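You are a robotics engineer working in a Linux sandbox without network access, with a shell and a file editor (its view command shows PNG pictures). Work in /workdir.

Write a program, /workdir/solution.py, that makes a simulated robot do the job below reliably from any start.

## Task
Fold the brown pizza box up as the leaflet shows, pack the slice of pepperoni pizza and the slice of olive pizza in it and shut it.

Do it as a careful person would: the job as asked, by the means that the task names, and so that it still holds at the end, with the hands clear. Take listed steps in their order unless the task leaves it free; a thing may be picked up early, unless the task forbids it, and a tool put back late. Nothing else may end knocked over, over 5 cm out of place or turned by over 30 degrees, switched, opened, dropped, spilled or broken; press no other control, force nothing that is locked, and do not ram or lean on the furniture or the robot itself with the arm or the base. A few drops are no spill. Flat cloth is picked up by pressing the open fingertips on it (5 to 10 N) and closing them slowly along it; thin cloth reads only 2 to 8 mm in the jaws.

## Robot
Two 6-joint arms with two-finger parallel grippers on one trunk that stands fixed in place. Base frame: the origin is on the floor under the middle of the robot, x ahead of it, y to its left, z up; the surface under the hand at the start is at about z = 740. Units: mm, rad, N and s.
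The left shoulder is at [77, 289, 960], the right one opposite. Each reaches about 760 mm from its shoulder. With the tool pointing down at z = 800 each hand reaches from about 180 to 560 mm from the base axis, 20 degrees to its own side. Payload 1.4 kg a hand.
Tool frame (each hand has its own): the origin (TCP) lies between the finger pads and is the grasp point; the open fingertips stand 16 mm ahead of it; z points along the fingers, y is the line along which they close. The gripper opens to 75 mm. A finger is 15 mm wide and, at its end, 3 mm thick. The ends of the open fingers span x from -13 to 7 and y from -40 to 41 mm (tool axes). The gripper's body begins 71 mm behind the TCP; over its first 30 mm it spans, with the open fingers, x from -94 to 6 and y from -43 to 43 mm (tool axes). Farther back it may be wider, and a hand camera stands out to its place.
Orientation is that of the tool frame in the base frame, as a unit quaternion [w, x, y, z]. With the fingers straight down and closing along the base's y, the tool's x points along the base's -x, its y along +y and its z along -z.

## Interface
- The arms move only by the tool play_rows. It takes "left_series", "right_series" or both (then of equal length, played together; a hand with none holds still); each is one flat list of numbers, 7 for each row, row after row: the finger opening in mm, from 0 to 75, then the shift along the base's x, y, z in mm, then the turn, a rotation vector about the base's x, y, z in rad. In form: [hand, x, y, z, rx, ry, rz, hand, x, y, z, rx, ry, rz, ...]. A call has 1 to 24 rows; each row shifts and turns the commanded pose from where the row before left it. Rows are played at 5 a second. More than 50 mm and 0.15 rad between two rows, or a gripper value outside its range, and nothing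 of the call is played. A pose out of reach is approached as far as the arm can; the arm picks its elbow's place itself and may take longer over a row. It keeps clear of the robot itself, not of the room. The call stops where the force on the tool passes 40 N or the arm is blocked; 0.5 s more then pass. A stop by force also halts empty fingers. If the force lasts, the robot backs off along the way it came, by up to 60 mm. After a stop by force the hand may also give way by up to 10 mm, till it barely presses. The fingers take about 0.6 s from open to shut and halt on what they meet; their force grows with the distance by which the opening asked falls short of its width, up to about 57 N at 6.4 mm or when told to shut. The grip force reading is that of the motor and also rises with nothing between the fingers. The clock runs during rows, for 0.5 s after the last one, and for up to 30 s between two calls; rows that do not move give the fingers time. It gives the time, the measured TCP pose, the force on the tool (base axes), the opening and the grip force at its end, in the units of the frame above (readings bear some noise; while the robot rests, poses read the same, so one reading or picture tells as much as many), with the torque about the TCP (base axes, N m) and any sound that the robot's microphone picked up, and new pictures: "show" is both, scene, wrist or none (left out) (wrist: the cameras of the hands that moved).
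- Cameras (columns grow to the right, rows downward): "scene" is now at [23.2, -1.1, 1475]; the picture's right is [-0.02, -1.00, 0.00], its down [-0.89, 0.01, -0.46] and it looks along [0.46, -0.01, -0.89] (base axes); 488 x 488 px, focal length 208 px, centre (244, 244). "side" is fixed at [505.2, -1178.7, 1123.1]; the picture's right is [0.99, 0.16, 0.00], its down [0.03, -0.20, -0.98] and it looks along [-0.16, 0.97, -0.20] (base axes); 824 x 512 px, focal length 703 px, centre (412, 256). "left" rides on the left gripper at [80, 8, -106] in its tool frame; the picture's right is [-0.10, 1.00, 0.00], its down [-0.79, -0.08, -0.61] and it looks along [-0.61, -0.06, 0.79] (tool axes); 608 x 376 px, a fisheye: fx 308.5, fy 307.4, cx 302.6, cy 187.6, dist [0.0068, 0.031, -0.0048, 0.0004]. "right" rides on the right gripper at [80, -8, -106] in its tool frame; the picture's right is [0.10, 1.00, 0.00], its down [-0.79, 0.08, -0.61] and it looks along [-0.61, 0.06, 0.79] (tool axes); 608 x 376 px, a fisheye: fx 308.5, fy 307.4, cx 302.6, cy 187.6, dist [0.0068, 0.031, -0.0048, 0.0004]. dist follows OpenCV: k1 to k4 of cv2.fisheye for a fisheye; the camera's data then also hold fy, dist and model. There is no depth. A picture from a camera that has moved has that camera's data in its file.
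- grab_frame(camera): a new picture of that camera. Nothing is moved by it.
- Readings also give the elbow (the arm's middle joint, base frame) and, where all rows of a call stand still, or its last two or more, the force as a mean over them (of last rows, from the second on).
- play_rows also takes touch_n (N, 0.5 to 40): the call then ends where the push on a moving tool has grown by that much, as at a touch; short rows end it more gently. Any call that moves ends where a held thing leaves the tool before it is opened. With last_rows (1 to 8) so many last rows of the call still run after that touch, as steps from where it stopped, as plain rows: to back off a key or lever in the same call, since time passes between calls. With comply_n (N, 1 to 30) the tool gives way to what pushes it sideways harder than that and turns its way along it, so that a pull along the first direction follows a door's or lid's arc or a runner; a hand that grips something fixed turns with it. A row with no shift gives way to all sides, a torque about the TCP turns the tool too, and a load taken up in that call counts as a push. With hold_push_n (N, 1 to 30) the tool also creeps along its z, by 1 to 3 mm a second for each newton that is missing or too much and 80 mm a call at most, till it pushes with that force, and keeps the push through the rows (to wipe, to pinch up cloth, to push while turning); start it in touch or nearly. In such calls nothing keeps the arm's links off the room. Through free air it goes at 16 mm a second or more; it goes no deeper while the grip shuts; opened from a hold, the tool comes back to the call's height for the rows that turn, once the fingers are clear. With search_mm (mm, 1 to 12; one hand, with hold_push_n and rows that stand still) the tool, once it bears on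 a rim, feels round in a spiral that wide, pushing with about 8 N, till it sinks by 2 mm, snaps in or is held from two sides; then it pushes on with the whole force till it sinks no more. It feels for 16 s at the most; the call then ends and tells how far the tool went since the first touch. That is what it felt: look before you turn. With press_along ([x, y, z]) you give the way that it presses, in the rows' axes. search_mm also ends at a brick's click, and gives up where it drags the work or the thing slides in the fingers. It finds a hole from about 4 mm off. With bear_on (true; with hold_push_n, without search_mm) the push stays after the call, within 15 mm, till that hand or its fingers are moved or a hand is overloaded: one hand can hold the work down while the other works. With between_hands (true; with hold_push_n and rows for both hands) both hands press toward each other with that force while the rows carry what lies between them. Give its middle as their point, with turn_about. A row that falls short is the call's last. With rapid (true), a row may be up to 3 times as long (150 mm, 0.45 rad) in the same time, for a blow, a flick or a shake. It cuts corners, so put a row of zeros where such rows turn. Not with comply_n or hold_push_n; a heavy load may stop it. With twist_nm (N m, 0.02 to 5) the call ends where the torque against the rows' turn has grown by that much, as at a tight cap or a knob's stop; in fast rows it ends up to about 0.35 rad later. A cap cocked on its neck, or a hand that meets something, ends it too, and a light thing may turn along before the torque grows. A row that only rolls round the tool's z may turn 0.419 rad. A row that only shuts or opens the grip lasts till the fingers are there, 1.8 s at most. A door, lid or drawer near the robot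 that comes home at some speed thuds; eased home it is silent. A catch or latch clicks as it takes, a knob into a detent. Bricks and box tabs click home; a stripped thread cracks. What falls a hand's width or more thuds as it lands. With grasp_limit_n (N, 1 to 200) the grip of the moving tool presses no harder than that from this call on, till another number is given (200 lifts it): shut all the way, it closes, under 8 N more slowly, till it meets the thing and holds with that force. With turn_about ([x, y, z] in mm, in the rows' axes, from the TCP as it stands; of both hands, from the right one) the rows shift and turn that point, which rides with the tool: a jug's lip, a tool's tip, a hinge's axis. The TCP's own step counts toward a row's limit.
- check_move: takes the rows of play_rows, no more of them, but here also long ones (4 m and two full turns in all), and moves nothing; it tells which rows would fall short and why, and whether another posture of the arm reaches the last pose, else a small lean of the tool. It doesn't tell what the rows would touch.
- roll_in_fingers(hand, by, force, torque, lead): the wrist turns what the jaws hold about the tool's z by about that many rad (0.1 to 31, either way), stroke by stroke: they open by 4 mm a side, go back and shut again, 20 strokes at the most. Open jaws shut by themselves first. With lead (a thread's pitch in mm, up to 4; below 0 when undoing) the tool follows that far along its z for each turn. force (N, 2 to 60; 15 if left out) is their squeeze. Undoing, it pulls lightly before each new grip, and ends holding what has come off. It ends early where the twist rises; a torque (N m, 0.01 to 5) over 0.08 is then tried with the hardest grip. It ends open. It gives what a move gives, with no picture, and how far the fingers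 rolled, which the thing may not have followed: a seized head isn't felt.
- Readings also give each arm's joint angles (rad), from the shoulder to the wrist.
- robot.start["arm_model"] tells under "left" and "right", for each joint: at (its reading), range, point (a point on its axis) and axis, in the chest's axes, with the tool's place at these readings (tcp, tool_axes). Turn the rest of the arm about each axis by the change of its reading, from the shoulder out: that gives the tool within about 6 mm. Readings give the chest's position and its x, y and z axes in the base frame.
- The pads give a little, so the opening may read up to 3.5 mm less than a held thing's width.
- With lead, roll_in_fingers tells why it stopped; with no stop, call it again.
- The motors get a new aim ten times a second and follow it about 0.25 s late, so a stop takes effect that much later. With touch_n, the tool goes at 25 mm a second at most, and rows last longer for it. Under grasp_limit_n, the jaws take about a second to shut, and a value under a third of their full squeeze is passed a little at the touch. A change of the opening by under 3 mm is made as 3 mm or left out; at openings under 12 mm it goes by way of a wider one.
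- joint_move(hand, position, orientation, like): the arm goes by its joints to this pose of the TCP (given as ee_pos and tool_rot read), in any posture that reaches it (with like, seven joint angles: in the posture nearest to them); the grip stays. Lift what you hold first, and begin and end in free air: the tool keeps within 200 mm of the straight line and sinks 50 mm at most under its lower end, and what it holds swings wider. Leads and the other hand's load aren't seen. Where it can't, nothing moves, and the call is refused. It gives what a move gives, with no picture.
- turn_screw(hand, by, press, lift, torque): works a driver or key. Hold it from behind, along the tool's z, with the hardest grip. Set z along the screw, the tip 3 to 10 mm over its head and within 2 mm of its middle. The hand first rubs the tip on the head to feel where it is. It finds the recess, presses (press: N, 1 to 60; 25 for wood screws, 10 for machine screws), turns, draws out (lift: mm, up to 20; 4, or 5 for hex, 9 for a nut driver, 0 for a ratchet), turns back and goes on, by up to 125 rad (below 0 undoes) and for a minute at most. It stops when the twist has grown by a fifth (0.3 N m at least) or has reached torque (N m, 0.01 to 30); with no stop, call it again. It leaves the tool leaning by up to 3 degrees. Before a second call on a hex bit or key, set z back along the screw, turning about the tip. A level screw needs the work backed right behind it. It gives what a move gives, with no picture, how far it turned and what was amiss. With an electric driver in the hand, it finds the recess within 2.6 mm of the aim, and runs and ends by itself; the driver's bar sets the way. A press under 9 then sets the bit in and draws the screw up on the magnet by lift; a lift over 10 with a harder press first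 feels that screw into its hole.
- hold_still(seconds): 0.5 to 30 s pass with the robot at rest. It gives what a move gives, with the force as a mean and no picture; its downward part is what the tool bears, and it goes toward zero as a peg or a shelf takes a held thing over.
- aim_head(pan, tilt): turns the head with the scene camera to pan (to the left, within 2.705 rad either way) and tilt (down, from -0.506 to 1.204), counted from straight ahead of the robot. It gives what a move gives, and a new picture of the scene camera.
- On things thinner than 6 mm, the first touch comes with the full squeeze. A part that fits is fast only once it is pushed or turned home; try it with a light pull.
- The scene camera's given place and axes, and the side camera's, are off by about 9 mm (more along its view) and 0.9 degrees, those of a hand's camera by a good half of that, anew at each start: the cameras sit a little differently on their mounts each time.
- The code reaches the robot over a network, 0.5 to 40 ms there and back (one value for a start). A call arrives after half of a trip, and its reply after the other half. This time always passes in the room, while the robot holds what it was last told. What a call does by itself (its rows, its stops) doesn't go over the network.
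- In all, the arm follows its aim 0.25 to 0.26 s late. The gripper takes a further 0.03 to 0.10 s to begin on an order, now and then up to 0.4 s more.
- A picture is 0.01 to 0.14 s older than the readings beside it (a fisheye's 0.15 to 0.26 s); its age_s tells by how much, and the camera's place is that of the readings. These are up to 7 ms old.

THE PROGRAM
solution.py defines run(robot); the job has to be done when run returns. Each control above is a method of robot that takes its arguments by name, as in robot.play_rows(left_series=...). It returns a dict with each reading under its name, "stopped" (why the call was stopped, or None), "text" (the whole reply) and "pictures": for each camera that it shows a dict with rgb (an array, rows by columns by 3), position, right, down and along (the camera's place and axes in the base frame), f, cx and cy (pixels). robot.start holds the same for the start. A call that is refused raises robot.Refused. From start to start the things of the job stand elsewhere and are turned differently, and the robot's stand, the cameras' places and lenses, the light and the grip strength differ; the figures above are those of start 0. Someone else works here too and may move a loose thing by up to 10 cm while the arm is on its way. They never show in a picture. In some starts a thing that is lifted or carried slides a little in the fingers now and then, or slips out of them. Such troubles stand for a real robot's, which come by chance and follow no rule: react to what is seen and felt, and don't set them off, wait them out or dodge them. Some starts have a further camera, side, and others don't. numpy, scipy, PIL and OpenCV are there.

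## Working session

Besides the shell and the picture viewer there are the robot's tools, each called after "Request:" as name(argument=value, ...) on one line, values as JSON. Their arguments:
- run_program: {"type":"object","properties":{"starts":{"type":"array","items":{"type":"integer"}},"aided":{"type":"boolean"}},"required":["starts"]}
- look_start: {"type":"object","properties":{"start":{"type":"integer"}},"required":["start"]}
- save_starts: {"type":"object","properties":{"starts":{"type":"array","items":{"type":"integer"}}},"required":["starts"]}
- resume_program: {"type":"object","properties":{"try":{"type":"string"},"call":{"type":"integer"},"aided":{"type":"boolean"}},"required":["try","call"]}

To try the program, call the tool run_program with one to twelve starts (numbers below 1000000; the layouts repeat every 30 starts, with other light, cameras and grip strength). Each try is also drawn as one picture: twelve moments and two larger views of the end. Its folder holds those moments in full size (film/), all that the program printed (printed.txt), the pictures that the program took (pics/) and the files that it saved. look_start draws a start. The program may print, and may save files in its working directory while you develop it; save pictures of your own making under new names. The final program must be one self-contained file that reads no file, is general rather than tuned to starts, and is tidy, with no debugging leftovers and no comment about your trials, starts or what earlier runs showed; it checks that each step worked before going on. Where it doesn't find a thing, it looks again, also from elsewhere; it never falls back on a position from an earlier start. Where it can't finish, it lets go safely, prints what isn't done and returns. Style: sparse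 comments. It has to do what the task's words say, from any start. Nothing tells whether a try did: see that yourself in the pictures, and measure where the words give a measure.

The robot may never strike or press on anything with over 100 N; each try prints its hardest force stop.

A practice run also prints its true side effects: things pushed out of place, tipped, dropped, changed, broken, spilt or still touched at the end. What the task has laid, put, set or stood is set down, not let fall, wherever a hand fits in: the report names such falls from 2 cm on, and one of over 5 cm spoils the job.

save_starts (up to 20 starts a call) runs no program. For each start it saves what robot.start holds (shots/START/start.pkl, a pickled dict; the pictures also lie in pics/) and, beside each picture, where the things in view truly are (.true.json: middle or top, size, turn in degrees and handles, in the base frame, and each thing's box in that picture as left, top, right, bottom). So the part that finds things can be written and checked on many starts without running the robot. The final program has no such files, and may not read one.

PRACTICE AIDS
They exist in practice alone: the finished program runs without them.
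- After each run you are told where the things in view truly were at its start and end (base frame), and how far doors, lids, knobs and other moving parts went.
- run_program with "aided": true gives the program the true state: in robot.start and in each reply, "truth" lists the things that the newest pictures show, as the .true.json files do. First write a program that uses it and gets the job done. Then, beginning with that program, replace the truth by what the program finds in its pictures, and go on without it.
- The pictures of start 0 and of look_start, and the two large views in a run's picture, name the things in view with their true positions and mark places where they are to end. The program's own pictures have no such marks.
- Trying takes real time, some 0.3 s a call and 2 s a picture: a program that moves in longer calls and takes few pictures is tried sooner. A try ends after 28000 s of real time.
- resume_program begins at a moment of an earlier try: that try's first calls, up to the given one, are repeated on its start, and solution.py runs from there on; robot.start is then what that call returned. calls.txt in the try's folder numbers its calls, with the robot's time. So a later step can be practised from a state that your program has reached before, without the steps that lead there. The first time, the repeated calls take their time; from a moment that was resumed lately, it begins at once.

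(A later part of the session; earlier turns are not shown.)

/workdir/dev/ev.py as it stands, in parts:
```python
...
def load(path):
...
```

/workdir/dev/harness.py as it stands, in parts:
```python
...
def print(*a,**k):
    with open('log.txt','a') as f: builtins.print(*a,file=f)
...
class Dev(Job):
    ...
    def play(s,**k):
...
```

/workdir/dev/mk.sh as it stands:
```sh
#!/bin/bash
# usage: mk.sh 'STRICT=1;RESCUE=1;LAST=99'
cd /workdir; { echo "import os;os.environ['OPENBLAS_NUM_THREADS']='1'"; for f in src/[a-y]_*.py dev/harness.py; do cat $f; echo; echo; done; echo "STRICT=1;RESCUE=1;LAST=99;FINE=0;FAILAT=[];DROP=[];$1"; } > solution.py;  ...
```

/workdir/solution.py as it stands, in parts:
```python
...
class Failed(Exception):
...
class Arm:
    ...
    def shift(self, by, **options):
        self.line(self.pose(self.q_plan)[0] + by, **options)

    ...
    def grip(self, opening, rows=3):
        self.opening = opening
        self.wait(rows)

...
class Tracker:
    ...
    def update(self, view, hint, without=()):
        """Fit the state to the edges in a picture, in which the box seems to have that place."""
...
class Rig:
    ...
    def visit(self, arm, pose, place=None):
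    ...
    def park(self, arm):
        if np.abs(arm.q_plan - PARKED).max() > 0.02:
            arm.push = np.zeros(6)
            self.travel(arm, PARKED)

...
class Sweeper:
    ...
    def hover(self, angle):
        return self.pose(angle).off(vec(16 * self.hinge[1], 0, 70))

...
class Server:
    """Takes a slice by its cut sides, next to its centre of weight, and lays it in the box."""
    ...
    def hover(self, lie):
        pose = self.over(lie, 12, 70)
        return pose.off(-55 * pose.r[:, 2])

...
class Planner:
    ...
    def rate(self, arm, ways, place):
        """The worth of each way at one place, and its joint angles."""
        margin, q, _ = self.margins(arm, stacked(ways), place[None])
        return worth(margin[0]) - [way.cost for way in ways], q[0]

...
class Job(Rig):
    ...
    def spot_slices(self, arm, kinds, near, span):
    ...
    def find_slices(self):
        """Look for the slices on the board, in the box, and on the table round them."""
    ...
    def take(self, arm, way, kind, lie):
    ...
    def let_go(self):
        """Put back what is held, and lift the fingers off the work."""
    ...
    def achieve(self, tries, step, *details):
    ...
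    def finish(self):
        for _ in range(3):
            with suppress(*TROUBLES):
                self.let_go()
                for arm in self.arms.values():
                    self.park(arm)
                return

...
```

```bash
cd /workdir && sed -n 90,140p dev/harness.py | cut -c1-260; python3 - <<'E'
import pickle,glob
f=sorted(glob.glob('runs/125_start253/v/*.pkl'))[-3]
r=pickle.load(open(f,'rb'))
for k,v in r['T'].items():
    if 'slice' in k: print(k,v)
E
cat dev/pk.sh; grep -n "class Server" -A75 src/e_moves.py
```

```text
            d=DROP.pop(0)
            if d is not None:
                P=[]
                for q,_ in arm.rows:
                    p,r=arm.pose(q);P.append(p-r@way.r.T@(way.p-SLICE_WEIGHT))
                P=np.array(P)*vec(1,1,0)
                far=(np.abs((P-s.board)@turn(Z,s.board[2]))-BOARD)[:,:2].max(1) if d[0]=='b' else 88-np.abs((P-s.box.place)@turn(Z,s.box.place[2]))[:,:2].max(1)
                k=int(np.argmax(far>d[1]));t=np.clip((d[1]-far[k-1])/(far[k]-far[k-1]),0,1) if k else 1
                q=arm.rows[k-1][0]*(1-t)+arm.rows[k][0]*t;arm.rows=arm.rows[:k]+[(q,0)];s.play();load=arm.load;arm.load=None;arm.forget_plan();arm.grip(arm.width+9);s.play();arm.load=load;arm.grip(0,15);s.play()
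                print('  DROPPED',d,[(k,t['centre'],t['yaw'],t['tilt']) for k,t in s.robot.T.items() if 'slice' in k]);raise Failed('test drop')
        if FINE=='cross':
            while arm.rows:
                rest=arm.rows[2:];del arm.rows[2:];Job.play(s);arm.rows=rest
                print('  X',[(t['centre'][2]-749,t['tilt']) for k,t in s.robot.T.items() if 'slice' in k and t['centre'][2]>775])
    def true_slice(s,kind):
        t=s.robot.T.get(f'slice of {kind} pizza')
        if kind==UPTURNED: t=next((dict(t,yaw=t['yaw']+180) for k,t in s.robot.T.items() if 'slice' in k and t['tilt']>150),None)
        if t is None or s.offset is None: return None
        p=vec(*t['centre'][:2],0)-vec(*s.origin[:2],0);return vec(*(turn(Z,s.offset[2])@p)[:2]+s.origin[:2]+s.offset[:2],rad(t['yaw'])+s.offset[2])
    def survey(s):
        ok=super().survey();print('  survey',ok);r=s.robot;t=r.place()
        if t is not None: s.origin=t;s.offset=s.box.place-t;print('  offset',s.offset*vec(1,1,57.3))
        print('  box',s.box.place*vec(1,1,57.3),'board',s.board*vec(1,1,57.3),'leaflet',s.things[0][0],'edge',s.edge[0][0].round(),s.edge[1]);return ok
    def prepare(s,*a,**k):
        t=time.process_time();o=super().prepare(*a,**k);n=len(o)//2
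        print('  plan',s.box.place*vec(1,1,57.3),*[f'{x.side[0]}:{type(w).__name__}'+','.join(f'{k[:3]}{np.round(v)}' for k,v in vars(w).items() if k in('offset','flip','pitch','along','lean','heading','twist','grip','berth','cost')) for x,w in zip(o[:n],o[n:]
    def carry(s,arm,way,path):
        print('  carry',arm.side[0],getattr(way,'wall','drag'),path[0]*vec(1,1,57.3),path[-1]*vec(1,1,57.3));super().carry(arm,way,path)
    def report(s,e):
        s.planner.caution=0 if isinstance(e,OutOfReach) else min(s.planner.caution+5,12)
        print('!',s.robot.n,'FAILED',str(e)[:50],*[f'{x.name}:{x.lineno}' for x in traceback.extract_tb(e.__traceback__)][1:])
        if STRICT: raise Abort('failed')
    def check_surroundings(s,views):
        old=s.board,s.leaflet;super().check_surroundings(views)
        for n,a,b in zip(('board','leaflet'),old,(s.board,s.leaflet)):
            if a is not None and a is not b: print('!',s.robot.n,'MOVED',n,a,b)
def flat(o): return {k:({a:tuple(b) for a,b in v.items()} if k=='slices' else v) for k,v in vars(o).items() if k not in('robot','arms','left','right','box','chain','planner')}
uid=time.time()
def save(job,i):
    spy=job.robot;r,n=spy.played;name=f'ck{i}' if i%1==0 else f'ck{i}_{spy.n}'
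    pickle.dump((tuple(r['left_joint angles'])+tuple(r['right_joint angles'])+(r['clock'],),uid,name),open(name+'.key','wb'))
    pickle.dump((n,i,dict(spy.start,pictures={k:dict(p,rgb=p['rgb'][:2,:2]) for k,p in spy.start['pictures'].items()}),spy.A,[flat(o) for o in(job,job.left,job.right,job.box)]),open(name+'.pkl','wb'))
def run(robot):
    spy=Spy(robot);first=0;key=tuple(robot.start['left_joint angles'])+tuple(robot.start['right_joint angles'])+(robot.start['clock'],)
    if robot.start['clock']>1:
        import glob
        C=[pickle.load(open(f,'rb')) for f in glob.glob('/workdir/runs/*/ck*.key')];_,run_,k=min((np.abs(np.array(c[0])-key).sum(),c[1],c[2]) for c in C)
        f=[f for f in glob.glob('/workdir/runs/*/ck*.key') if pickle.load(open(f,'rb'))[1:]==(run_,k)][0]
        if 'FROM' in globals(): f='/workdir/runs/%s.key'%FROM[2]
        spy.n,first,spy.start,spy.A,D=pickle.load(open(f[:-3]+'pkl','rb'));job=Dev(spy);print('RESUMED',f)
        for o,d in zip((job,job.left,job.right,job.box),D): vars(o).update(d)
slice of pepperoni pizza {'name': 'slice of pepperoni pizza', 'centre': [366.0, -231.0, 761.0], 'size': [65.0, 99.0, 18.0], 'yaw': -87.0, 'tilt': 0, 'foot_top_z': [752.0, 770.0]}
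slice of olive pizza {'name': 'slice of olive pizza', 'centre': [334.0, -122.0, 761.0], 'size': [65.0, 99.0, 18.0], 'yaw': 97.0, 'tilt': 0, 'foot_top_z': [752.0, 770.0]}
#!/bin/bash
# pack-step digest: pk.sh RUN_startN [width]
awk '/STEP 14/{f=1} /STEP 15/{f=0} f' /workdir/runs/$1/log.txt | grep "DROPPED\|FAILED\|^  plan\|^  carry\|^  G[0-9]\|^  X\|END\|passed its\|  S[0-9]* [a-z]* 0\.\(6[5-9]\|[7-9]\)\|NO0\|BAD" | sed 's/  */ /g; s/slice of //g; s/ pizza//g; s/pepperoni/pep/g; s/Servergri//' | cut -c1-${2:-120}
351:class Server:
352-    """Takes a slice by its cut sides, next to its centre of weight, and lays it in the box."""
353-
354-    OVER_WALLS, OVER_SLICES = 69, 46
355-
356-    def __init__(self, flip, pitch, lean, lie=None, berth=None, cost=0):
357-        self.grip, self.lie, self.berth = (flip, pitch, lean), lie, berth
358-        self.r = attitude(flip - 90, (lean, 0), pitch)
359-        low = 3 + 5 * abs(np.sin(rad(pitch))) + 18 * abs(np.sin(rad(lean)))
360-        self.p = vec(0, 5 + pitch / 6 if flip else 11 - pitch / 6, low - CARD / 2)
361-        self.cost = cost or pitch ** 2 / 100 + max(0, 8 - pitch) / 6 + lean ** 2 / 14 + flip / 120
362-
363-    @classmethod
364-    def ways(cls, lie):
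365-        return [cls(*way, lie) for way in grid((0, 180), range(-16, 41, 8), range(-12, 13, 4))]
366-
367-    def pose(self, floor, opening, place=(0, 0, 0), tilt=LEVEL):
368-        """In the frame in which the slice has that place."""
369-        spin = turn(Z, place[2]) @ tilt
370-        return Pose(vec(*place[:2], floor) + spin @ self.p, spin @ self.r, opening)
371-
372-    def over(self, lie, height, opening):
373-        return self.pose(lie.floor + height, opening, tilt=lie.shape)
374-
375-    def hover(self, lie):
376-        pose = self.over(lie, 12, 70)
377-        return pose.off(-55 * pose.r[:, 2])
378-
379-    def entry(self):
380-        """A place nearer to the middle of the box, well clear of its walls."""
381-        return self.berth * vec(0.5, 0.5, 1)
382-
383-    def slip(self, by):
384-        self.p, self.r = (self.p - by * vec(1, 1, 0)) @ turn(Z, by[2]), turn(Z, -by[2]) @ self.r
385-
386-    def keys(self):
387-        if self.lie:
388-            return [self.hover(self.lie), self.over(self.lie, 0, 70), self.pose(75, 70)]
389-        return [self.pose(CARD, 56, self.berth), self.pose(85, 56, self.berth),
390-                self.pose(self.OVER_SLICES, 56, self.entry())]
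391-
392-
393-class Raker:
394-    """The parted fingertips draw a far slice nearer, along -x."""
395-
396-    def __init__(self, start, end, lean, cost):
397-        self.start, self.end, self.r, self.cost = start, end, attitude(0, lean), cost
398-
399-    @classmethod
400-    def ways(cls, edge, pull):
401-        return [cls(edge + gap, edge + 7 - pull, size * turn(Z, rad(angle))[:2, 0], size / 4 - gap)
402-                for gap, size, angle in grid((22, 26, 30), range(9, 52, 3), range(150, 211, 15))]
403-
404-    def pose(self, x, height=0):
405-        return Pose(vec(x, 0, BOARD[2] + 2 + np.abs(self.r[2, :2]) @ vec(6, 12) + height),
406-                    self.r, 24)
407-
408-    def keys(self):
409-        return [self.pose(x, height) for x in (self.start, self.end) for height in (0, 52)]
410-
411-
412-class Dragger:
413-    """The open fingertips press on the flat blank and slide it."""
414-
415-    def __init__(self, spot, heading, pitch):
416-        self.spot, self.r, self.cost = spot, attitude(heading, pitch=pitch), pitch / 8
417-
418-    @classmethod
419-    def ways(cls):
420-        return [cls(vec(*spot, 0), *way) for spot in grid((-35, 0, 35), (-35, 35))
421-                for way in grid(range(0, 360, 45), (0, 15, 30))]
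422-
423-    def pose(self, height, force=(0, 0, 0)):
424-        return Pose(self.spot + height * Z, self.r, 75, force)
425-
426-    def keys(self):
```

```bash
cd /workdir && cat > exp/n8.py <<'E'
def exp(job):
    job.achieve(4,job.survey)
    lies=job.find_slices();arm=job.right;job.park(job.left);rng=np.random.default_rng(int(job.board[0]*100))
    real=job.nip;state={}
    def nip(a,force=2.4):
        if force!=1.7: return real(a,force)
        a.shift(1.5*Z,rows=2);job.play()
        for j in range(M):
            name=list(SCH)[j%len(SCH)];o=[]
            a.grip((60 if state['way'].grip[0] else 54)+rng.random()*4,2);job.play()
            for f in SCH[name]:
                a.grip(0,6);job.play(grasp_limit_n=f);o.append(f'{f}:{a.width:.1f}/{a.squeeze:.1f}')
                if a.squeeze>2.7: break
            print('V',state['kind'][0],int(state['way'].grip[0]),name,*o)
            if a.width<25: break
        a.grip(65);job.play();raise Failed('done')
    job.nip=nip
    for kind,lie in lies.items():
        for i in range(N):
            ways=Server.ways(lie);marks=job.planner.rate(arm,ways,lie.place)[0]
            if marks.max()<-14: print('T',kind,'out of reach');break
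            way=Server(*ways[marks.argmax()].grip);state.update(way=way,kind=kind)
            try:
                job.visit(arm,way.hover(lie),lie.place)
                lie=job.spot_slices(arm,[kind],lie.place,100).get(kind)
                if lie is None: print('T',kind,'lost');break
                job.slices[kind]=lie
                job.take(arm,way,kind,lie)
            except Failed as e:
                print('T',kind[0],*way.grip,e);job.let_go()
    job.finish()
E
dev/mk.sh "STRICT=0;RESCUE=0;N=4;M=12;SCH=dict(A=(1.7,2.4,3.1,3.8),B=(2.4,),C=(3.2,),D=(4,))
$(cat exp/n8.py)" && echo ok; tail -25 dev/harness.py | cut -c1-200
```

```text
ok
            rec=pickle.load(open('/workdir/runs/%s/v/%04d.pkl'%FROM[:2],'rb'));job.box.adopt(rec['x'],rec['cov']);spy.n=FROM[1];spy.A=rec['A'];vars(job).update(FROM[3])
            for a in job.arms.values(): a.read(robot.start);a.opening=a.width;job.take_up(a,a.q);a.forget_plan()
    else: job=Dev(spy)
    real2=gauge_slice
    def spied2(view,kind,lies,extent=96):
        l,m=real2(view,kind,lies,extent);t=job.true_slice(kind);T=spy.T.get(f'slice of {kind} pizza',{});p=l.place
        view.rec.update(gauge=(kind,[tuple(v) for v in lies]));pickle.dump(view.rec,open(f'v/{view.rec["n"]:04d}.pkl','wb'))
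        print(f'  {"SG"[extent<90]}{spy.n}',kind,f'{m:.2f} of{len(lies)} floor {l.floor:.0f} tilt {deg(np.arccos(min(1,l.shape[2,2]))):.0f}',*(('moved',within(lies[0].place,p)*vec(1,1,57.3)) if extent
    globals()['gauge_slice']=spied2
    spy.job=job
    try:
        if 'exp' in globals(): return exp(job)
        for i,step in enumerate(job.steps()):
            if i<first: continue
            if i>=LAST: break
            if i>first:
                save(job,i)
            print(f'STEP {i} call {spy.played[1]} {spy.clock:.0f}s cpu{time.process_time():.0f}',step[0])
            if not job.achieve(*step[1:]): raise Failed(step[0])
        job.finish()
        print('END done',spy.n,spy.clock)
    except Exception as e:
        print('END',spy.n,repr(e),[f'{x.name}:{x.lineno}' for x in traceback.extract_tb(e.__traceback__)][1:])
        if not STRICT: job.finish()
    spy.grab_frame(camera='scene');print('FINAL',' '.join(f'{short(h)}={v:.0f}' for h,v in {**spy.A,**spy.live}.items()))
```

Request:
run_program(starts=[298,317,253,254,257,264,274,275], aided=true)

```text
start 298: the program ran to its end; ended at 494 s after 285 calls; force stops 0; side effects: pizza pepperoni broken; pizza olive broken; picture: runs/136_start298/film.png
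truly, at the start (base frame, mm): brown pizza box middle [394.0, 239.0, 741.0], turned 26.0 degrees; slice of pepperoni pizza middle [422.0, -131.0, 761.0], turned -159.0 degrees; brown pizza box inside top [394.0, 241.0, 743.0], turned 26.0 degrees; slice of olive pizza middle [513.0, -75.0, 761.0], turned 23.0 degrees; brown pizza box left side middle [295.0, 191.0, 741.0], turned to 0.0 degrees (shut 90.0, open 0.0); brown pizza box left back ear middle [244.0, 294.0, 741.0], turned to 0.0 degrees (shut 90.0, open 0.0); brown pizza box back wall middle [344.0, 343.0, 741.0], turned to -0.0 degrees (shut 90.0, open 0.0); brown pizza box left front ear middle [346.0, 85.0, 741.0], turned to -0.0 degrees (shut 90.0, open 0.0); brown pizza box front wall middle [445.0, 135.0, 741.0], turned to -0.0 degrees (shut 90.0, open 0.0); wooden serving board middle [468.0, -103.0, 746.0], turned -59.0 degrees; brown pizza box wall top middle [457.0, 110.0, 741.0], turned to -0.0 degrees (shut 90.0, open 0.0); brown pizza box right side middle [494.0, 288.0, 741.0], turned to -0.0 degrees (shut 90.0, open 0.0); brown pizza box inner wall middle [469.0, 86.0, 741.0], turned to 0.0 degrees (shut 90.0, open 0.0); brown pizza box right back ear middle [443.0, 391.0, 741.0], turned to 0.0 degrees (shut 90.0, open 0.0); brown pizza box right front ear middle [545.0, 182.0, 741.0], turned to -0.0 degrees (shut 90.0, open 0.0); brown pizza box left lid wing middle [203.0, 401.0, 741.0], turned to 0.0 degrees (shut 90.0, open 0.0)
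truly, at the end (base frame, mm): brown pizza box middle [394.0, 239.0, 741.0], turned 26.0 degrees; slice of pepperoni pizza middle [396.0, -120.0, 761.0], turned -150.0 degrees; brown pizza box inside top [394.0, 241.0, 743.0], turned 26.0 degrees; slice of olive pizza middle [515.0, -82.0, 761.0], turned 24.0 degrees; brown pizza box lid flap middle [249.0, 538.0, 741.0], turned to 0.0 degrees (shut 90.0, open 0.0); brown pizza box lid middle [295.0, 442.0, 741.0], turned to -0.0 degrees (shut 90.0, open 0.0); brown pizza box left lid wing middle [203.0, 401.0, 741.0], turned to 0.0 degrees (shut 90.0, open 0.0); brown pizza box right lid wing middle [384.0, 489.0, 741.0], turned to 0.0 degrees (shut 90.0, open 0.0); brown pizza box back wall middle [344.0, 343.0, 741.0], turned to -0.0 degrees (shut 90.0, open 0.0); brown pizza box left back ear middle [244.0, 294.0, 741.0], turned to 0.0 degrees (shut 90.0, open 0.0); brown pizza box right back ear middle [443.0, 391.0, 741.0], turned to 0.0 degrees (shut 90.0, open 0.0); brown pizza box left side middle [295.0, 191.0, 741.0], turned to 0.0 degrees (shut 90.0, open 0.0); brown pizza box right side middle [494.0, 288.0, 741.0], turned to -0.0 degrees (shut 90.0, open 0.0)
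truly, parts that move: brown pizza box left side turns from 90 (shut) to 0 (open) degrees: 0 at the start, 0 to 0 on the way, 0 at the end; brown pizza box left back ear turns from 90 (shut) to 0 (open) degrees: 0 at the start, 0 to 0 on the way, 0 at the end; brown pizza box back wall turns from 90 (shut) to 0 (open) degrees: -0 at the start, -0 to -0 on the way, -0 at the end; brown pizza box left front ear turns from 90 (shut) to 0 (open) degrees: -0 at the start, -0 to -0 on the way, -0 at the end; brown pizza box front wall turns from 90 (shut) to 0 (open) degrees: -0 at the start, -0 to -0 on the way, -0 at the end; brown pizza box wall top turns from 90 (shut) to 0 (open) degrees: -0 at the start, -0 to -0 on the way, -0 at the end; brown pizza box right side turns from 90 (shut) to 0 (open) degrees: -0 at the start, -0 to -0 on the way, -0 at the end; brown pizza box inner wall turns from 90 (shut) to 0 (open) degrees: 0 at the start, 0 to 0 on the way, 0 at the end

start 317: the program ran to its end; ended at 631 s after 392 calls; force stops 0; side effects: none; picture: runs/136_start317/film.png
truly, at the start (base frame, mm): brown pizza box middle [309.0, 186.0, 741.0], turned -5.0 degrees; slice of pepperoni pizza middle [401.0, -115.0, 761.0], turned 65.0 degrees; brown pizza box inside top [309.0, 188.0, 743.0], turned -5.0 degrees; slice of olive pizza middle [374.0, -219.0, 761.0], turned -113.0 degrees; brown pizza box right side middle [419.0, 176.0, 741.0], turned to 0.0 degrees (shut 90.0, open 0.0); brown pizza box back wall middle [319.0, 301.0, 741.0], turned to -0.0 degrees (shut 90.0, open 0.0); brown pizza box right back ear middle [429.0, 291.0, 741.0], turned to 0.0 degrees (shut 90.0, open 0.0); brown pizza box left side middle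 [199.0, 196.0, 741.0], turned to 0.0 degrees (shut 90.0, open 0.0); brown pizza box front wall middle [299.0, 71.0, 741.0], turned to -0.0 degrees (shut 90.0, open 0.0); brown pizza box left back ear middle [209.0, 310.0, 741.0], turned to 0.0 degrees (shut 90.0, open 0.0); brown pizza box right front ear middle [409.0, 60.0, 741.0], turned to -0.0 degrees (shut 90.0, open 0.0); brown pizza box wall top middle [297.0, 43.0, 741.0], turned to -0.0 degrees (shut 90.0, open 0.0); brown pizza box inner wall middle [294.0, 17.0, 741.0], turned to 0.0 degrees (shut 90.0, open 0.0); brown pizza box left front ear middle [189.0, 79.0, 741.0], turned to -0.0 degrees (shut 90.0, open 0.0); brown pizza box lid middle [329.0, 411.0, 741.0], turned to 0.0 degrees (shut 90.0, open 0.0); brown pizza box right lid wing middle [429.0, 406.0, 741.0], turned to 0.0 degrees (shut 90.0, open 0.0)
truly, at the end (base frame, mm): brown pizza box middle [309.0, 186.0, 741.0], turned -5.0 degrees; slice of pepperoni pizza middle [421.0, -125.0, 761.0], turned 68.0 degrees; brown pizza box inside top [309.0, 188.0, 743.0], turned -5.0 degrees; slice of olive pizza middle [332.0, -217.0, 761.0], turned -104.0 degrees; brown pizza box left lid wing middle [229.0, 423.0, 741.0], turned to 0.0 degrees (shut 90.0, open 0.0); brown pizza box lid flap middle [338.0, 517.0, 741.0], turned to 0.0 degrees (shut 90.0, open 0.0); brown pizza box lid middle [329.0, 411.0, 741.0], turned to 0.0 degrees (shut 90.0, open 0.0); brown pizza box left back ear middle [209.0, 310.0, 741.0], turned to 0.0 degrees (shut 90.0, open 0.0); brown pizza box back wall middle [319.0, 301.0, 741.0], turned to -0.0 degrees (shut 90.0, open 0.0); brown pizza box right lid wing middle [429.0, 406.0, 741.0], turned to 0.0 degrees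 (shut 90.0, open 0.0); brown pizza box right back ear middle [429.0, 291.0, 741.0], turned to 0.0 degrees (shut 90.0, open 0.0); brown pizza box left side middle [199.0, 196.0, 741.0], turned to 0.0 degrees (shut 90.0, open 0.0); brown pizza box right side middle [419.0, 176.0, 741.0], turned to 0.0 degrees (shut 90.0, open 0.0); wooden serving board middle [388.0, -167.0, 746.0], turned 164.0 degrees
truly, parts that move: brown pizza box right side turns from 90 (shut) to 0 (open) degrees: 0 at the start, 0 to 0 on the way, 0 at the end; brown pizza box back wall turns from 90 (shut) to 0 (open) degrees: -0 at the start, -0 to -0 on the way, -0 at the end; brown pizza box right back ear turns from 90 (shut) to 0 (open) degrees: 0 at the start, 0 to 0 on the way, 0 at the end; brown pizza box left side turns from 90 (shut) to 0 (open) degrees: 0 at the start, 0 to 0 on the way, 0 at the end; brown pizza box front wall turns from 90 (shut) to 0 (open) degrees: -0 at the start, -0 to -0 on the way, -0 at the end; brown pizza box left back ear turns from 90 (shut) to 0 (open) degrees: 0 at the start, 0 to 0 on the way, 0 at the end; brown pizza box right front ear turns from 90 (shut) to 0 (open) degrees: -0 at the start, -0 to -0 on the way, -0 at the end; brown pizza box wall top turns from 90 (shut) to 0 (open) degrees: -0 at the start, -0 to -0 on the way, -0 at the end

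start 253: the program ran to its end; ended at 629 s after 378 calls; force stops 0; side effects: none; picture: runs/136_start253/film.png
truly, at the start (base frame, mm): brown pizza box middle [407.0, 174.0, 741.0], turned 21.0 degrees; slice of pepperoni pizza middle [371.0, -225.0, 761.0], turned -85.0 degrees; brown pizza box inside top [406.0, 176.0, 743.0], turned 21.0 degrees; slice of olive pizza middle [342.0, -122.0, 761.0], turned 97.0 degrees; wooden serving board middle [357.0, -174.0, 746.0], turned 15.0 degrees; brown pizza box left side middle [304.0, 134.0, 741.0], turned to 0.0 degrees (shut 90.0, open 0.0); brown pizza box left front ear middle [347.0, 25.0, 741.0], turned to -0.0 degrees (shut 90.0, open 0.0); brown pizza box left back ear middle [262.0, 241.0, 741.0], turned to 0.0 degrees (shut 90.0, open 0.0); brown pizza box inner wall middle [469.0, 16.0, 741.0], turned to 0.0 degrees (shut 90.0, open 0.0); brown pizza box back wall middle [364.0, 282.0, 741.0], turned to -0.0 degrees (shut 90.0, open 0.0); brown pizza box front wall middle [449.0, 67.0, 741.0], turned to -0.0 degrees (shut 90.0, open 0.0); brown pizza box wall top middle [459.0, 41.0, 741.0], turned to -0.0 degrees (shut 90.0, open 0.0); brown pizza box right side middle [510.0, 215.0, 741.0], turned to 0.0 degrees (shut 90.0, open 0.0); brown pizza box left lid wing middle [229.0, 351.0, 741.0], turned to 0.0 degrees (shut 90.0, open 0.0); brown pizza box right back ear middle [467.0, 322.0, 741.0], turned to 0.0 degrees (shut 90.0, open 0.0); brown pizza box lid middle [324.0, 385.0, 741.0], turned to 0.0 degrees (shut 90.0, open 0.0)
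truly, at the end (base frame, mm): brown pizza box middle [407.0, 174.0, 741.0], turned 21.0 degrees; slice of pepperoni pizza middle [328.0, -240.0, 761.0], turned -75.0 degrees; brown pizza box inside top [406.0, 176.0, 743.0], turned 21.0 degrees; slice of olive pizza middle [362.0, -114.0, 761.0], turned 104.0 degrees; brown pizza box lid flap middle [285.0, 483.0, 741.0], turned to 0.0 degrees (shut 90.0, open 0.0); brown pizza box left lid wing middle [229.0, 351.0, 741.0], turned to 0.0 degrees (shut 90.0, open 0.0); brown pizza box lid middle [324.0, 385.0, 741.0], turned to 0.0 degrees (shut 90.0, open 0.0); brown pizza box right lid wing middle [416.0, 425.0, 741.0], turned to 0.0 degrees (shut 90.0, open 0.0); brown pizza box back wall middle [364.0, 282.0, 741.0], turned to -0.0 degrees (shut 90.0, open 0.0); brown pizza box left back ear middle [262.0, 241.0, 741.0], turned to 0.0 degrees (shut 90.0, open 0.0); brown pizza box right back ear middle [467.0, 322.0, 741.0], turned to 0.0 degrees (shut 90.0, open 0.0); wooden serving board middle [357.0, -174.0, 746.0], turned 15.0 degrees; brown pizza box left side middle [304.0, 134.0, 741.0], turned to 0.0 degrees (shut 90.0, open 0.0)
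truly, parts that move: brown pizza box left side turns from 90 (shut) to 0 (open) degrees: 0 at the start, 0 to 0 on the way, 0 at the end; brown pizza box left front ear turns from 90 (shut) to 0 (open) degrees: -0 at the start, -0 to -0 on the way, -0 at the end; brown pizza box left back ear turns from 90 (shut) to 0 (open) degrees: 0 at the start, 0 to 0 on the way, 0 at the end; brown pizza box inner wall turns from 90 (shut) to 0 (open) degrees: 0 at the start, 0 to 0 on the way, 0 at the end; brown pizza box back wall turns from 90 (shut) to 0 (open) degrees: -0 at the start, -0 to -0 on the way, -0 at the end; brown pizza box front wall turns from 90 (shut) to 0 (open) degrees: -0 at the start, -0 to -0 on the way, -0 at the end; brown pizza box wall top turns from 90 (shut) to 0 (open) degrees: -0 at the start, -0 to -0 on the way, -0 at the end; brown pizza box right side turns from 90 (shut) to 0 (open) degrees: 0 at the start, 0 to 0 on the way, 0 at the end

start 254: the program ran to its end; ended at 633 s after 391 calls; force stops 0; side effects: none; picture: runs/136_start254/film.png
truly, at the start (base frame, mm): brown pizza box middle [345.0, 243.0, 741.0], turned -6.0 degrees; slice of pepperoni pizza middle [351.0, -73.0, 761.0], turned 98.0 degrees; brown pizza box inside top [345.0, 245.0, 743.0], turned -6.0 degrees; slice of olive pizza middle [384.0, -175.0, 761.0], turned -80.0 degrees; brown pizza box right side middle [455.0, 232.0, 741.0], turned to 0.0 degrees (shut 90.0, open 0.0); brown pizza box front wall middle [334.0, 128.0, 741.0], turned to -0.0 degrees (shut 90.0, open 0.0); brown pizza box left side middle [235.0, 254.0, 741.0], turned to 0.0 degrees (shut 90.0, open 0.0); brown pizza box back wall middle [357.0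, 358.0, 741.0], turned to -0.0 degrees (shut 90.0, open 0.0); wooden serving board middle [367.0, -124.0, 746.0], turned -162.0 degrees; brown pizza box inner wall middle [328.0, 74.0, 741.0], turned to 0.0 degrees (shut 90.0, open 0.0); brown pizza box wall top middle [331.0, 101.0, 741.0], turned to -0.0 degrees (shut 90.0, open 0.0); brown pizza box right back ear middle [467.0, 346.0, 741.0], turned to 0.0 degrees (shut 90.0, open 0.0); brown pizza box right front ear middle [443.0, 115.0, 741.0], turned to -0.0 degrees (shut 90.0, open 0.0); brown pizza box left back ear middle [247.0, 369.0, 741.0], turned to 0.0 degrees (shut 90.0, open 0.0); brown pizza box left front ear middle [223.0, 137.0, 741.0], turned to -0.0 degrees (shut 90.0, open 0.0); brown pizza box lid middle [368.0, 468.0, 741.0], turned to 0.0 degrees (shut 90.0, open 0.0)
truly, at the end (base frame, mm): brown pizza box middle [345.0, 243.0, 741.0], turned -6.0 degrees; slice of pepperoni pizza middle [368.0, -68.0, 761.0], turned 102.0 degrees; brown pizza box inside top [345.0, 245.0, 743.0], turned -6.0 degrees; slice of olive pizza middle [346.0, -192.0, 761.0], turned -68.0 degrees; brown pizza box left lid wing middle [268.0, 482.0, 741.0], turned to 0.0 degrees (shut 90.0, open 0.0); brown pizza box left back ear middle [247.0, 369.0, 741.0], turned to 0.0 degrees (shut 90.0, open 0.0); brown pizza box lid middle [368.0, 468.0, 741.0], turned to 0.0 degrees (shut 90.0, open 0.0); brown pizza box back wall middle [357.0, 358.0, 741.0], turned to -0.0 degrees (shut 90.0, open 0.0); brown pizza box lid flap middle [379.0, 574.0, 741.0], turned to 0.0 degrees (shut 90.0, open 0.0); brown pizza box left side middle [235.0, 254.0, 741.0], turned to 0.0 degrees (shut 90.0, open 0.0); brown pizza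 box right lid wing middle [469.0, 461.0, 741.0], turned to 0.0 degrees (shut 90.0, open 0.0); brown pizza box right back ear middle [467.0, 346.0, 741.0], turned to 0.0 degrees (shut 90.0, open 0.0); brown pizza box right side middle [455.0, 232.0, 741.0], turned to 0.0 degrees (shut 90.0, open 0.0); brown pizza box left front ear middle [223.0, 137.0, 741.0], turned to -0.0 degrees (shut 90.0, open 0.0); brown pizza box front wall middle [334.0, 128.0, 741.0], turned to -0.0 degrees (shut 90.0, open 0.0)
truly, parts that move: brown pizza box right side turns from 90 (shut) to 0 (open) degrees: 0 at the start, 0 to 0 on the way, 0 at the end; brown pizza box front wall turns from 90 (shut) to 0 (open) degrees: -0 at the start, -0 to -0 on the way, -0 at the end; brown pizza box left side turns from 90 (shut) to 0 (open) degrees: 0 at the start, 0 to 0 on the way, 0 at the end; brown pizza box back wall turns from 90 (shut) to 0 (open) degrees: -0 at the start, -0 to -0 on the way, -0 at the end; brown pizza box inner wall turns from 90 (shut) to 0 (open) degrees: 0 at the start, 0 to 0 on the way, 0 at the end; brown pizza box wall top turns from 90 (shut) to 0 (open) degrees: -0 at the start, -0 to -0 on the way, -0 at the end; brown pizza box right back ear turns from 90 (shut) to 0 (open) degrees: 0 at the start, 0 to 0 on the way, 0 at the end; brown pizza box right front ear turns from 90 (shut) to 0 (open) degrees: -0 at the start, -0 to -0 on the way, -0 at the end

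start 257: the program ran to its end; ended at 650 s after 398 calls; force stops 0; side effects: pizza olive broken; picture: runs/136_start257/film.png
truly, at the start (base frame, mm): brown pizza box middle [309.0, 186.0, 741.0], turned -5.0 degrees; slice of pepperoni pizza middle [401.0, -115.0, 761.0], turned 65.0 degrees; brown pizza box inside top [309.0, 188.0, 743.0], turned -5.0 degrees; slice of olive pizza middle [374.0, -219.0, 761.0], turned -113.0 degrees; brown pizza box right side middle [419.0, 176.0, 741.0], turned to 0.0 degrees (shut 90.0, open 0.0); brown pizza box front wall middle [299.0, 71.0, 741.0], turned to -0.0 degrees (shut 90.0, open 0.0); brown pizza box back wall middle [319.0, 301.0, 741.0], turned to -0.0 degrees (shut 90.0, open 0.0); brown pizza box right front ear middle [409.0, 60.0, 741.0], turned to -0.0 degrees (shut 90.0, open 0.0); brown pizza box right back ear middle [429.0, 291.0, 741.0], turned to 0.0 degrees (shut 90.0, open 0.0); brown pizza box wall top middle [297.0, 43.0, 741.0], turned to -0.0 degrees (shut 90.0, open 0.0); brown pizza box left side middle [199.0, 196.0, 741.0], turned to 0.0 degrees (shut 90.0, open 0.0); brown pizza box inner wall middle [294.0, 17.0, 741.0], turned to 0.0 degrees (shut 90.0, open 0.0); brown pizza box left front ear middle [189.0, 79.0, 741.0], turned to -0.0 degrees (shut 90.0, open 0.0); brown pizza box left back ear middle [209.0, 310.0, 741.0], turned to 0.0 degrees (shut 90.0, open 0.0); brown pizza box lid middle [329.0, 411.0, 741.0], turned to 0.0 degrees (shut 90.0, open 0.0); brown pizza box right lid wing middle [429.0, 406.0, 741.0], turned to 0.0 degrees (shut 90.0, open 0.0)
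truly, at the end (base frame, mm): brown pizza box middle [309.0, 186.0, 741.0], turned -5.0 degrees; slice of pepperoni pizza middle [416.0, -125.0, 761.0], turned 65.0 degrees; brown pizza box inside top [309.0, 188.0, 743.0], turned -5.0 degrees; slice of olive pizza middle [329.0, -208.0, 761.0], turned -114.0 degrees; brown pizza box left lid wing middle [229.0, 423.0, 741.0], turned to 0.0 degrees (shut 90.0, open 0.0); brown pizza box lid flap middle [338.0, 517.0, 741.0], turned to 0.0 degrees (shut 90.0, open 0.0); brown pizza box lid middle [329.0, 411.0, 741.0], turned to 0.0 degrees (shut 90.0, open 0.0); brown pizza box left back ear middle [209.0, 310.0, 741.0], turned to 0.0 degrees (shut 90.0, open 0.0); brown pizza box back wall middle [319.0, 301.0, 741.0], turned to -0.0 degrees (shut 90.0, open 0.0); brown pizza box right lid wing middle [429.0, 406.0, 741.0], turned to 0.0 degrees (shut 90.0, open 0.0); brown pizza box right back ear middle [429.0, 291.0, 741.0], turned to 0.0 degrees (shut 90.0, open 0.0); brown pizza box left side middle [199.0, 196.0, 741.0], turned to 0.0 degrees (shut 90.0, open 0.0); wooden serving board middle [388.0, -167.0, 746.0], turned 164.0 degrees; brown pizza box right side middle [419.0, 176.0, 741.0], turned to 0.0 degrees (shut 90.0, open 0.0)
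truly, parts that move: brown pizza box right side turns from 90 (shut) to 0 (open) degrees: 0 at the start, 0 to 0 on the way, 0 at the end; brown pizza box front wall turns from 90 (shut) to 0 (open) degrees: -0 at the start, -0 to -0 on the way, -0 at the end; brown pizza box back wall turns from 90 (shut) to 0 (open) degrees: -0 at the start, -0 to -0 on the way, -0 at the end; brown pizza box right front ear turns from 90 (shut) to 0 (open) degrees: -0 at the start, -0 to -0 on the way, -0 at the end; brown pizza box right back ear turns from 90 (shut) to 0 (open) degrees: 0 at the start, 0 to 0 on the way, 0 at the end; brown pizza box wall top turns from 90 (shut) to 0 (open) degrees: -0 at the start, -0 to -0 on the way, -0 at the end; brown pizza box left side turns from 90 (shut) to 0 (open) degrees: 0 at the start, 0 to 0 on the way, 0 at the end; brown pizza box inner wall turns from 90 (shut) to 0 (open) degrees: 0 at the start, 0 to 0 on the way, 0 at the end

start 264: the program ran to its end; ended at 657 s after 402 calls; force stops 0; side effects: none; picture: runs/136_start264/film.png
truly, at the start (base frame, mm): brown pizza box middle [340.0, 199.0, 741.0], turned 7.0 degrees; slice of pepperoni pizza middle [507.0, -149.0, 761.0], turned -82.0 degrees; brown pizza box inside top [339.0, 201.0, 743.0], turned 7.0 degrees; slice of olive pizza middle [472.0, -48.0, 761.0], turned 100.0 degrees; brown pizza box right side middle [449.0, 213.0, 741.0], turned to 0.0 degrees (shut 90.0, open 0.0); brown pizza box front wall middle [353.0, 85.0, 741.0], turned to -0.0 degrees (shut 90.0, open 0.0); brown pizza box left side middle [230.0, 186.0, 741.0], turned to 0.0 degrees (shut 90.0, open 0.0); brown pizza box back wall middle [326.0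, 314.0, 741.0], turned to -0.0 degrees (shut 90.0, open 0.0); brown pizza box wall top middle [357.0, 57.0, 741.0], turned to -0.0 degrees (shut 90.0, open 0.0); brown pizza box right front ear middle [463.0, 96.0, 741.0], turned to -0.0 degrees (shut 90.0, open 0.0); brown pizza box left front ear middle [244.0, 70.0, 741.0], turned to -0.0 degrees (shut 90.0, open 0.0); brown pizza box right back ear middle [436.0, 327.0, 741.0], turned to 0.0 degrees (shut 90.0, open 0.0); brown pizza box inner wall middle [360.0, 31.0, 741.0], turned to 0.0 degrees (shut 90.0, open 0.0); brown pizza box left back ear middle [216.0, 301.0, 741.0], turned to 0.0 degrees (shut 90.0, open 0.0); brown pizza box lid middle [313.0, 424.0, 741.0], turned to 0.0 degrees (shut 90.0, open 0.0); brown pizza box right lid wing middle [412.0, 439.0, 741.0], turned to 0.0 degrees (shut 90.0, open 0.0)
truly, at the end (base frame, mm): brown pizza box middle [340.0, 199.0, 741.0], turned 7.0 degrees; slice of pepperoni pizza middle [469.0, -162.0, 761.0], turned -81.0 degrees; brown pizza box inside top [339.0, 201.0, 743.0], turned 7.0 degrees; slice of olive pizza middle [488.0, -44.0, 761.0], turned 108.0 degrees; brown pizza box left lid wing middle [212.0, 415.0, 741.0], turned to 0.0 degrees (shut 90.0, open 0.0); brown pizza box lid flap middle [300.0, 529.0, 741.0], turned to 0.0 degrees (shut 90.0, open 0.0); brown pizza box lid middle [313.0, 424.0, 741.0], turned to 0.0 degrees (shut 90.0, open 0.0); brown pizza box left back ear middle [216.0, 301.0, 741.0], turned to 0.0 degrees (shut 90.0, open 0.0); brown pizza box right lid wing middle [412.0, 439.0, 741.0], turned to 0.0 degrees (shut 90.0, open 0.0); brown pizza box back wall middle [326.0, 314.0, 741.0], turned to -0.0 degrees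 (shut 90.0, open 0.0); brown pizza box right back ear middle [436.0, 327.0, 741.0], turned to 0.0 degrees (shut 90.0, open 0.0); brown pizza box left side middle [230.0, 186.0, 741.0], turned to 0.0 degrees (shut 90.0, open 0.0); brown pizza box right side middle [449.0, 213.0, 741.0], turned to 0.0 degrees (shut 90.0, open 0.0)
truly, parts that move: brown pizza box right side turns from 90 (shut) to 0 (open) degrees: 0 at the start, 0 to 0 on the way, 0 at the end; brown pizza box front wall turns from 90 (shut) to 0 (open) degrees: -0 at the start, -0 to -0 on the way, -0 at the end; brown pizza box left side turns from 90 (shut) to 0 (open) degrees: 0 at the start, 0 to 0 on the way, 0 at the end; brown pizza box back wall turns from 90 (shut) to 0 (open) degrees: -0 at the start, -0 to -0 on the way, -0 at the end; brown pizza box wall top turns from 90 (shut) to 0 (open) degrees: -0 at the start, -0 to -0 on the way, -0 at the end; brown pizza box right front ear turns from 90 (shut) to 0 (open) degrees: -0 at the start, -0 to -0 on the way, -0 at the end; brown pizza box left front ear turns from 90 (shut) to 0 (open) degrees: -0 at the start, -0 to -0 on the way, -0 at the end; brown pizza box right back ear turns from 90 (shut) to 0 (open) degrees: 0 at the start, 0 to 0 on the way, 0 at the end

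start 274: the program ran to its end; ended at 635 s after 377 calls; force stops 0; side effects: none; picture: runs/136_start274/film.png
truly, at the start (base frame, mm): brown pizza box middle [374.0, 93.0, 741.0], turned -25.0 degrees; slice of pepperoni pizza middle [311.0, -330.0, 761.0], turned -107.0 degrees; brown pizza box inside top [375.0, 95.0, 743.0], turned -25.0 degrees; slice of olive pizza middle [323.0, -224.0, 761.0], turned 75.0 degrees; wooden serving board middle [317.0, -277.0, 746.0], turned -7.0 degrees; brown pizza box left side middle [274.0, 141.0, 741.0], turned to 0.0 degrees (shut 90.0, open 0.0); brown pizza box front wall middle [324.0, -11.0, 741.0], turned to -0.0 degrees (shut 90.0, open 0.0); brown pizza box left front ear middle [224.0, 35.0, 741.0], turned to -0.0 degrees (shut 90.0, open 0.0); brown pizza box wall top middle [312.0, -36.0, 741.0], turned to -0.0 degrees (shut 90.0, open 0.0); brown pizza box inner wall middle [301.0, -60.0, 741.0], turned to 0.0 degrees (shut 90.0, open 0.0); brown pizza box right side middle [474.0, 46.0, 741.0], turned to 0.0 degrees (shut 90.0, open 0.0); brown pizza box back wall middle [424.0, 198.0, 741.0], turned to -0.0 degrees (shut 90.0, open 0.0); brown pizza box left back ear middle [324.0, 245.0, 741.0], turned to 0.0 degrees (shut 90.0, open 0.0); brown pizza box right front ear middle [423.0, -60.0, 741.0], turned to -0.0 degrees (shut 90.0, open 0.0); brown pizza box right back ear middle [523.0, 150.0, 741.0], turned to 0.0 degrees (shut 90.0, open 0.0); brown pizza box lid middle [471.0, 298.0, 741.0], turned to 0.0 degrees (shut 90.0, open 0.0)
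truly, at the end (base frame, mm): brown pizza box middle [374.0, 93.0, 741.0], turned -25.0 degrees; slice of pepperoni pizza middle [272.0, -326.0, 761.0], turned -100.0 degrees; brown pizza box inside top [375.0, 95.0, 743.0], turned -25.0 degrees; slice of olive pizza middle [348.0, -225.0, 761.0], turned 75.0 degrees; brown pizza box left lid wing middle [382.0, 344.0, 741.0], turned to 0.0 degrees (shut 90.0, open 0.0); wooden serving board middle [317.0, -277.0, 746.0], turned -7.0 degrees; brown pizza box left back ear middle [324.0, 245.0, 741.0], turned to 0.0 degrees (shut 90.0, open 0.0); brown pizza box lid flap middle [517.0, 393.0, 741.0], turned to 0.0 degrees (shut 90.0, open 0.0); brown pizza box lid middle [471.0, 298.0, 741.0], turned to 0.0 degrees (shut 90.0, open 0.0); brown pizza box back wall middle [424.0, 198.0, 741.0], turned to -0.0 degrees (shut 90.0, open 0.0); brown pizza box left side middle [274.0, 141.0, 741.0], turned to 0.0 degrees (shut 90.0, open 0.0)
truly, parts that move: brown pizza box left side turns from 90 (shut) to 0 (open) degrees: 0 at the start, 0 to 0 on the way, 0 at the end; brown pizza box front wall turns from 90 (shut) to 0 (open) degrees: -0 at the start, -0 to -0 on the way, -0 at the end; brown pizza box left front ear turns from 90 (shut) to 0 (open) degrees: -0 at the start, -0 to -0 on the way, -0 at the end; brown pizza box wall top turns from 90 (shut) to 0 (open) degrees: -0 at the start, -0 to -0 on the way, -0 at the end; brown pizza box inner wall turns from 90 (shut) to 0 (open) degrees: 0 at the start, 0 to 0 on the way, 0 at the end; brown pizza box right side turns from 90 (shut) to 0 (open) degrees: 0 at the start, 0 to 0 on the way, 0 at the end; brown pizza box back wall turns from 90 (shut) to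 0 (open) degrees: -0 at the start, -0 to -0 on the way, -0 at the end; brown pizza box left back ear turns from 90 (shut) to 0 (open) degrees: 0 at the start, 0 to 0 on the way, 0 at the end

start 275: the program ran to its end; ended at 623 s after 390 calls; force stops 0; side effects: pizza olive broken; picture: runs/136_start275/film.png
truly, at the start (base frame, mm): brown pizza box middle [442.0, 63.0, 741.0], turned -17.0 degrees; slice of pepperoni pizza middle [369.0, -365.0, 761.0], turned -105.0 degrees; brown pizza box inside top [443.0, 64.0, 743.0], turned -17.0 degrees; slice of olive pizza middle [377.0, -258.0, 761.0], turned 77.0 degrees; brown pizza box left lid wing middle [413.0, 312.0, 741.0], turned to 0.0 degrees (shut 90.0, open 0.0); wooden serving board middle [373.0, -312.0, 746.0], turned -5.0 degrees; brown pizza box left back ear middle [371.0, 205.0, 741.0], turned to 0.0 degrees (shut 90.0, open 0.0); brown pizza box lid flap middle [540.0, 380.0, 741.0], turned to 0.0 degrees (shut 90.0, open 0.0); brown pizza box lid middle [509.0, 279.0, 741.0], turned to 0.0 degrees (shut 90.0, open 0.0); brown pizza box inner wall middle [393.0, -100.0, 741.0], turned to 0.0 degrees (shut 90.0, open 0.0); brown pizza box wall top middle [400.0, -74.0, 741.0], turned to -0.0 degrees (shut 90.0, open 0.0); brown pizza box front wall middle [409.0, -48.0, 741.0], turned to -0.0 degrees (shut 90.0, open 0.0); brown pizza box back wall middle [476.0, 173.0, 741.0], turned to -0.0 degrees (shut 90.0, open 0.0); brown pizza box left front ear middle [302.0, -17.0, 741.0], turned to -0.0 degrees (shut 90.0, open 0.0); brown pizza box left side middle [337.0, 95.0, 741.0], turned to 0.0 degrees (shut 90.0, open 0.0); brown pizza box right front ear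 middle [514.0, -82.0, 741.0], turned to -0.0 degrees (shut 90.0, open 0.0)
truly, at the end (base frame, mm): brown pizza box middle [442.0, 63.0, 741.0], turned -17.0 degrees; slice of pepperoni pizza middle [324.0, -359.0, 761.0], turned -102.0 degrees; brown pizza box inside top [443.0, 64.0, 743.0], turned -17.0 degrees; slice of olive pizza middle [400.0, -260.0, 761.0], turned 89.0 degrees; wooden serving board middle [373.0, -312.0, 746.0], turned -5.0 degrees; brown pizza box left lid wing middle [413.0, 312.0, 741.0], turned to 0.0 degrees (shut 90.0, open 0.0); brown pizza box left back ear middle [371.0, 205.0, 741.0], turned to 0.0 degrees (shut 90.0, open 0.0); brown pizza box lid flap middle [540.0, 380.0, 741.0], turned to 0.0 degrees (shut 90.0, open 0.0); brown pizza box lid middle [509.0, 279.0, 741.0], turned to 0.0 degrees (shut 90.0, open 0.0)
truly, parts that move: brown pizza box left lid wing turns from 90 (shut) to 0 (open) degrees: 0 at the start, 0 to 0 on the way, 0 at the end; brown pizza box left back ear turns from 90 (shut) to 0 (open) degrees: 0 at the start, 0 to 0 on the way, 0 at the end; brown pizza box lid flap turns from 90 (shut) to 0 (open) degrees: 0 at the start, 0 to 0 on the way, 0 at the end; brown pizza box lid turns from 90 (shut) to 0 (open) degrees: 0 at the start, 0 to 0 on the way, 0 at the end; brown pizza box inner wall turns from 90 (shut) to 0 (open) degrees: 0 at the start, 0 to 0 on the way, 0 at the end; brown pizza box wall top turns from 90 (shut) to 0 (open) degrees: -0 at the start, -0 to -0 on the way, -0 at the end; brown pizza box front wall turns from 90 (shut) to 0 (open) degrees: -0 at the start, -0 to -0 on the way, -0 at the end; brown pizza box back wall turns from 90 (shut) to 0 (open) degrees: -0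 at the start, -0 to -0 on the way, -0 at the end
```

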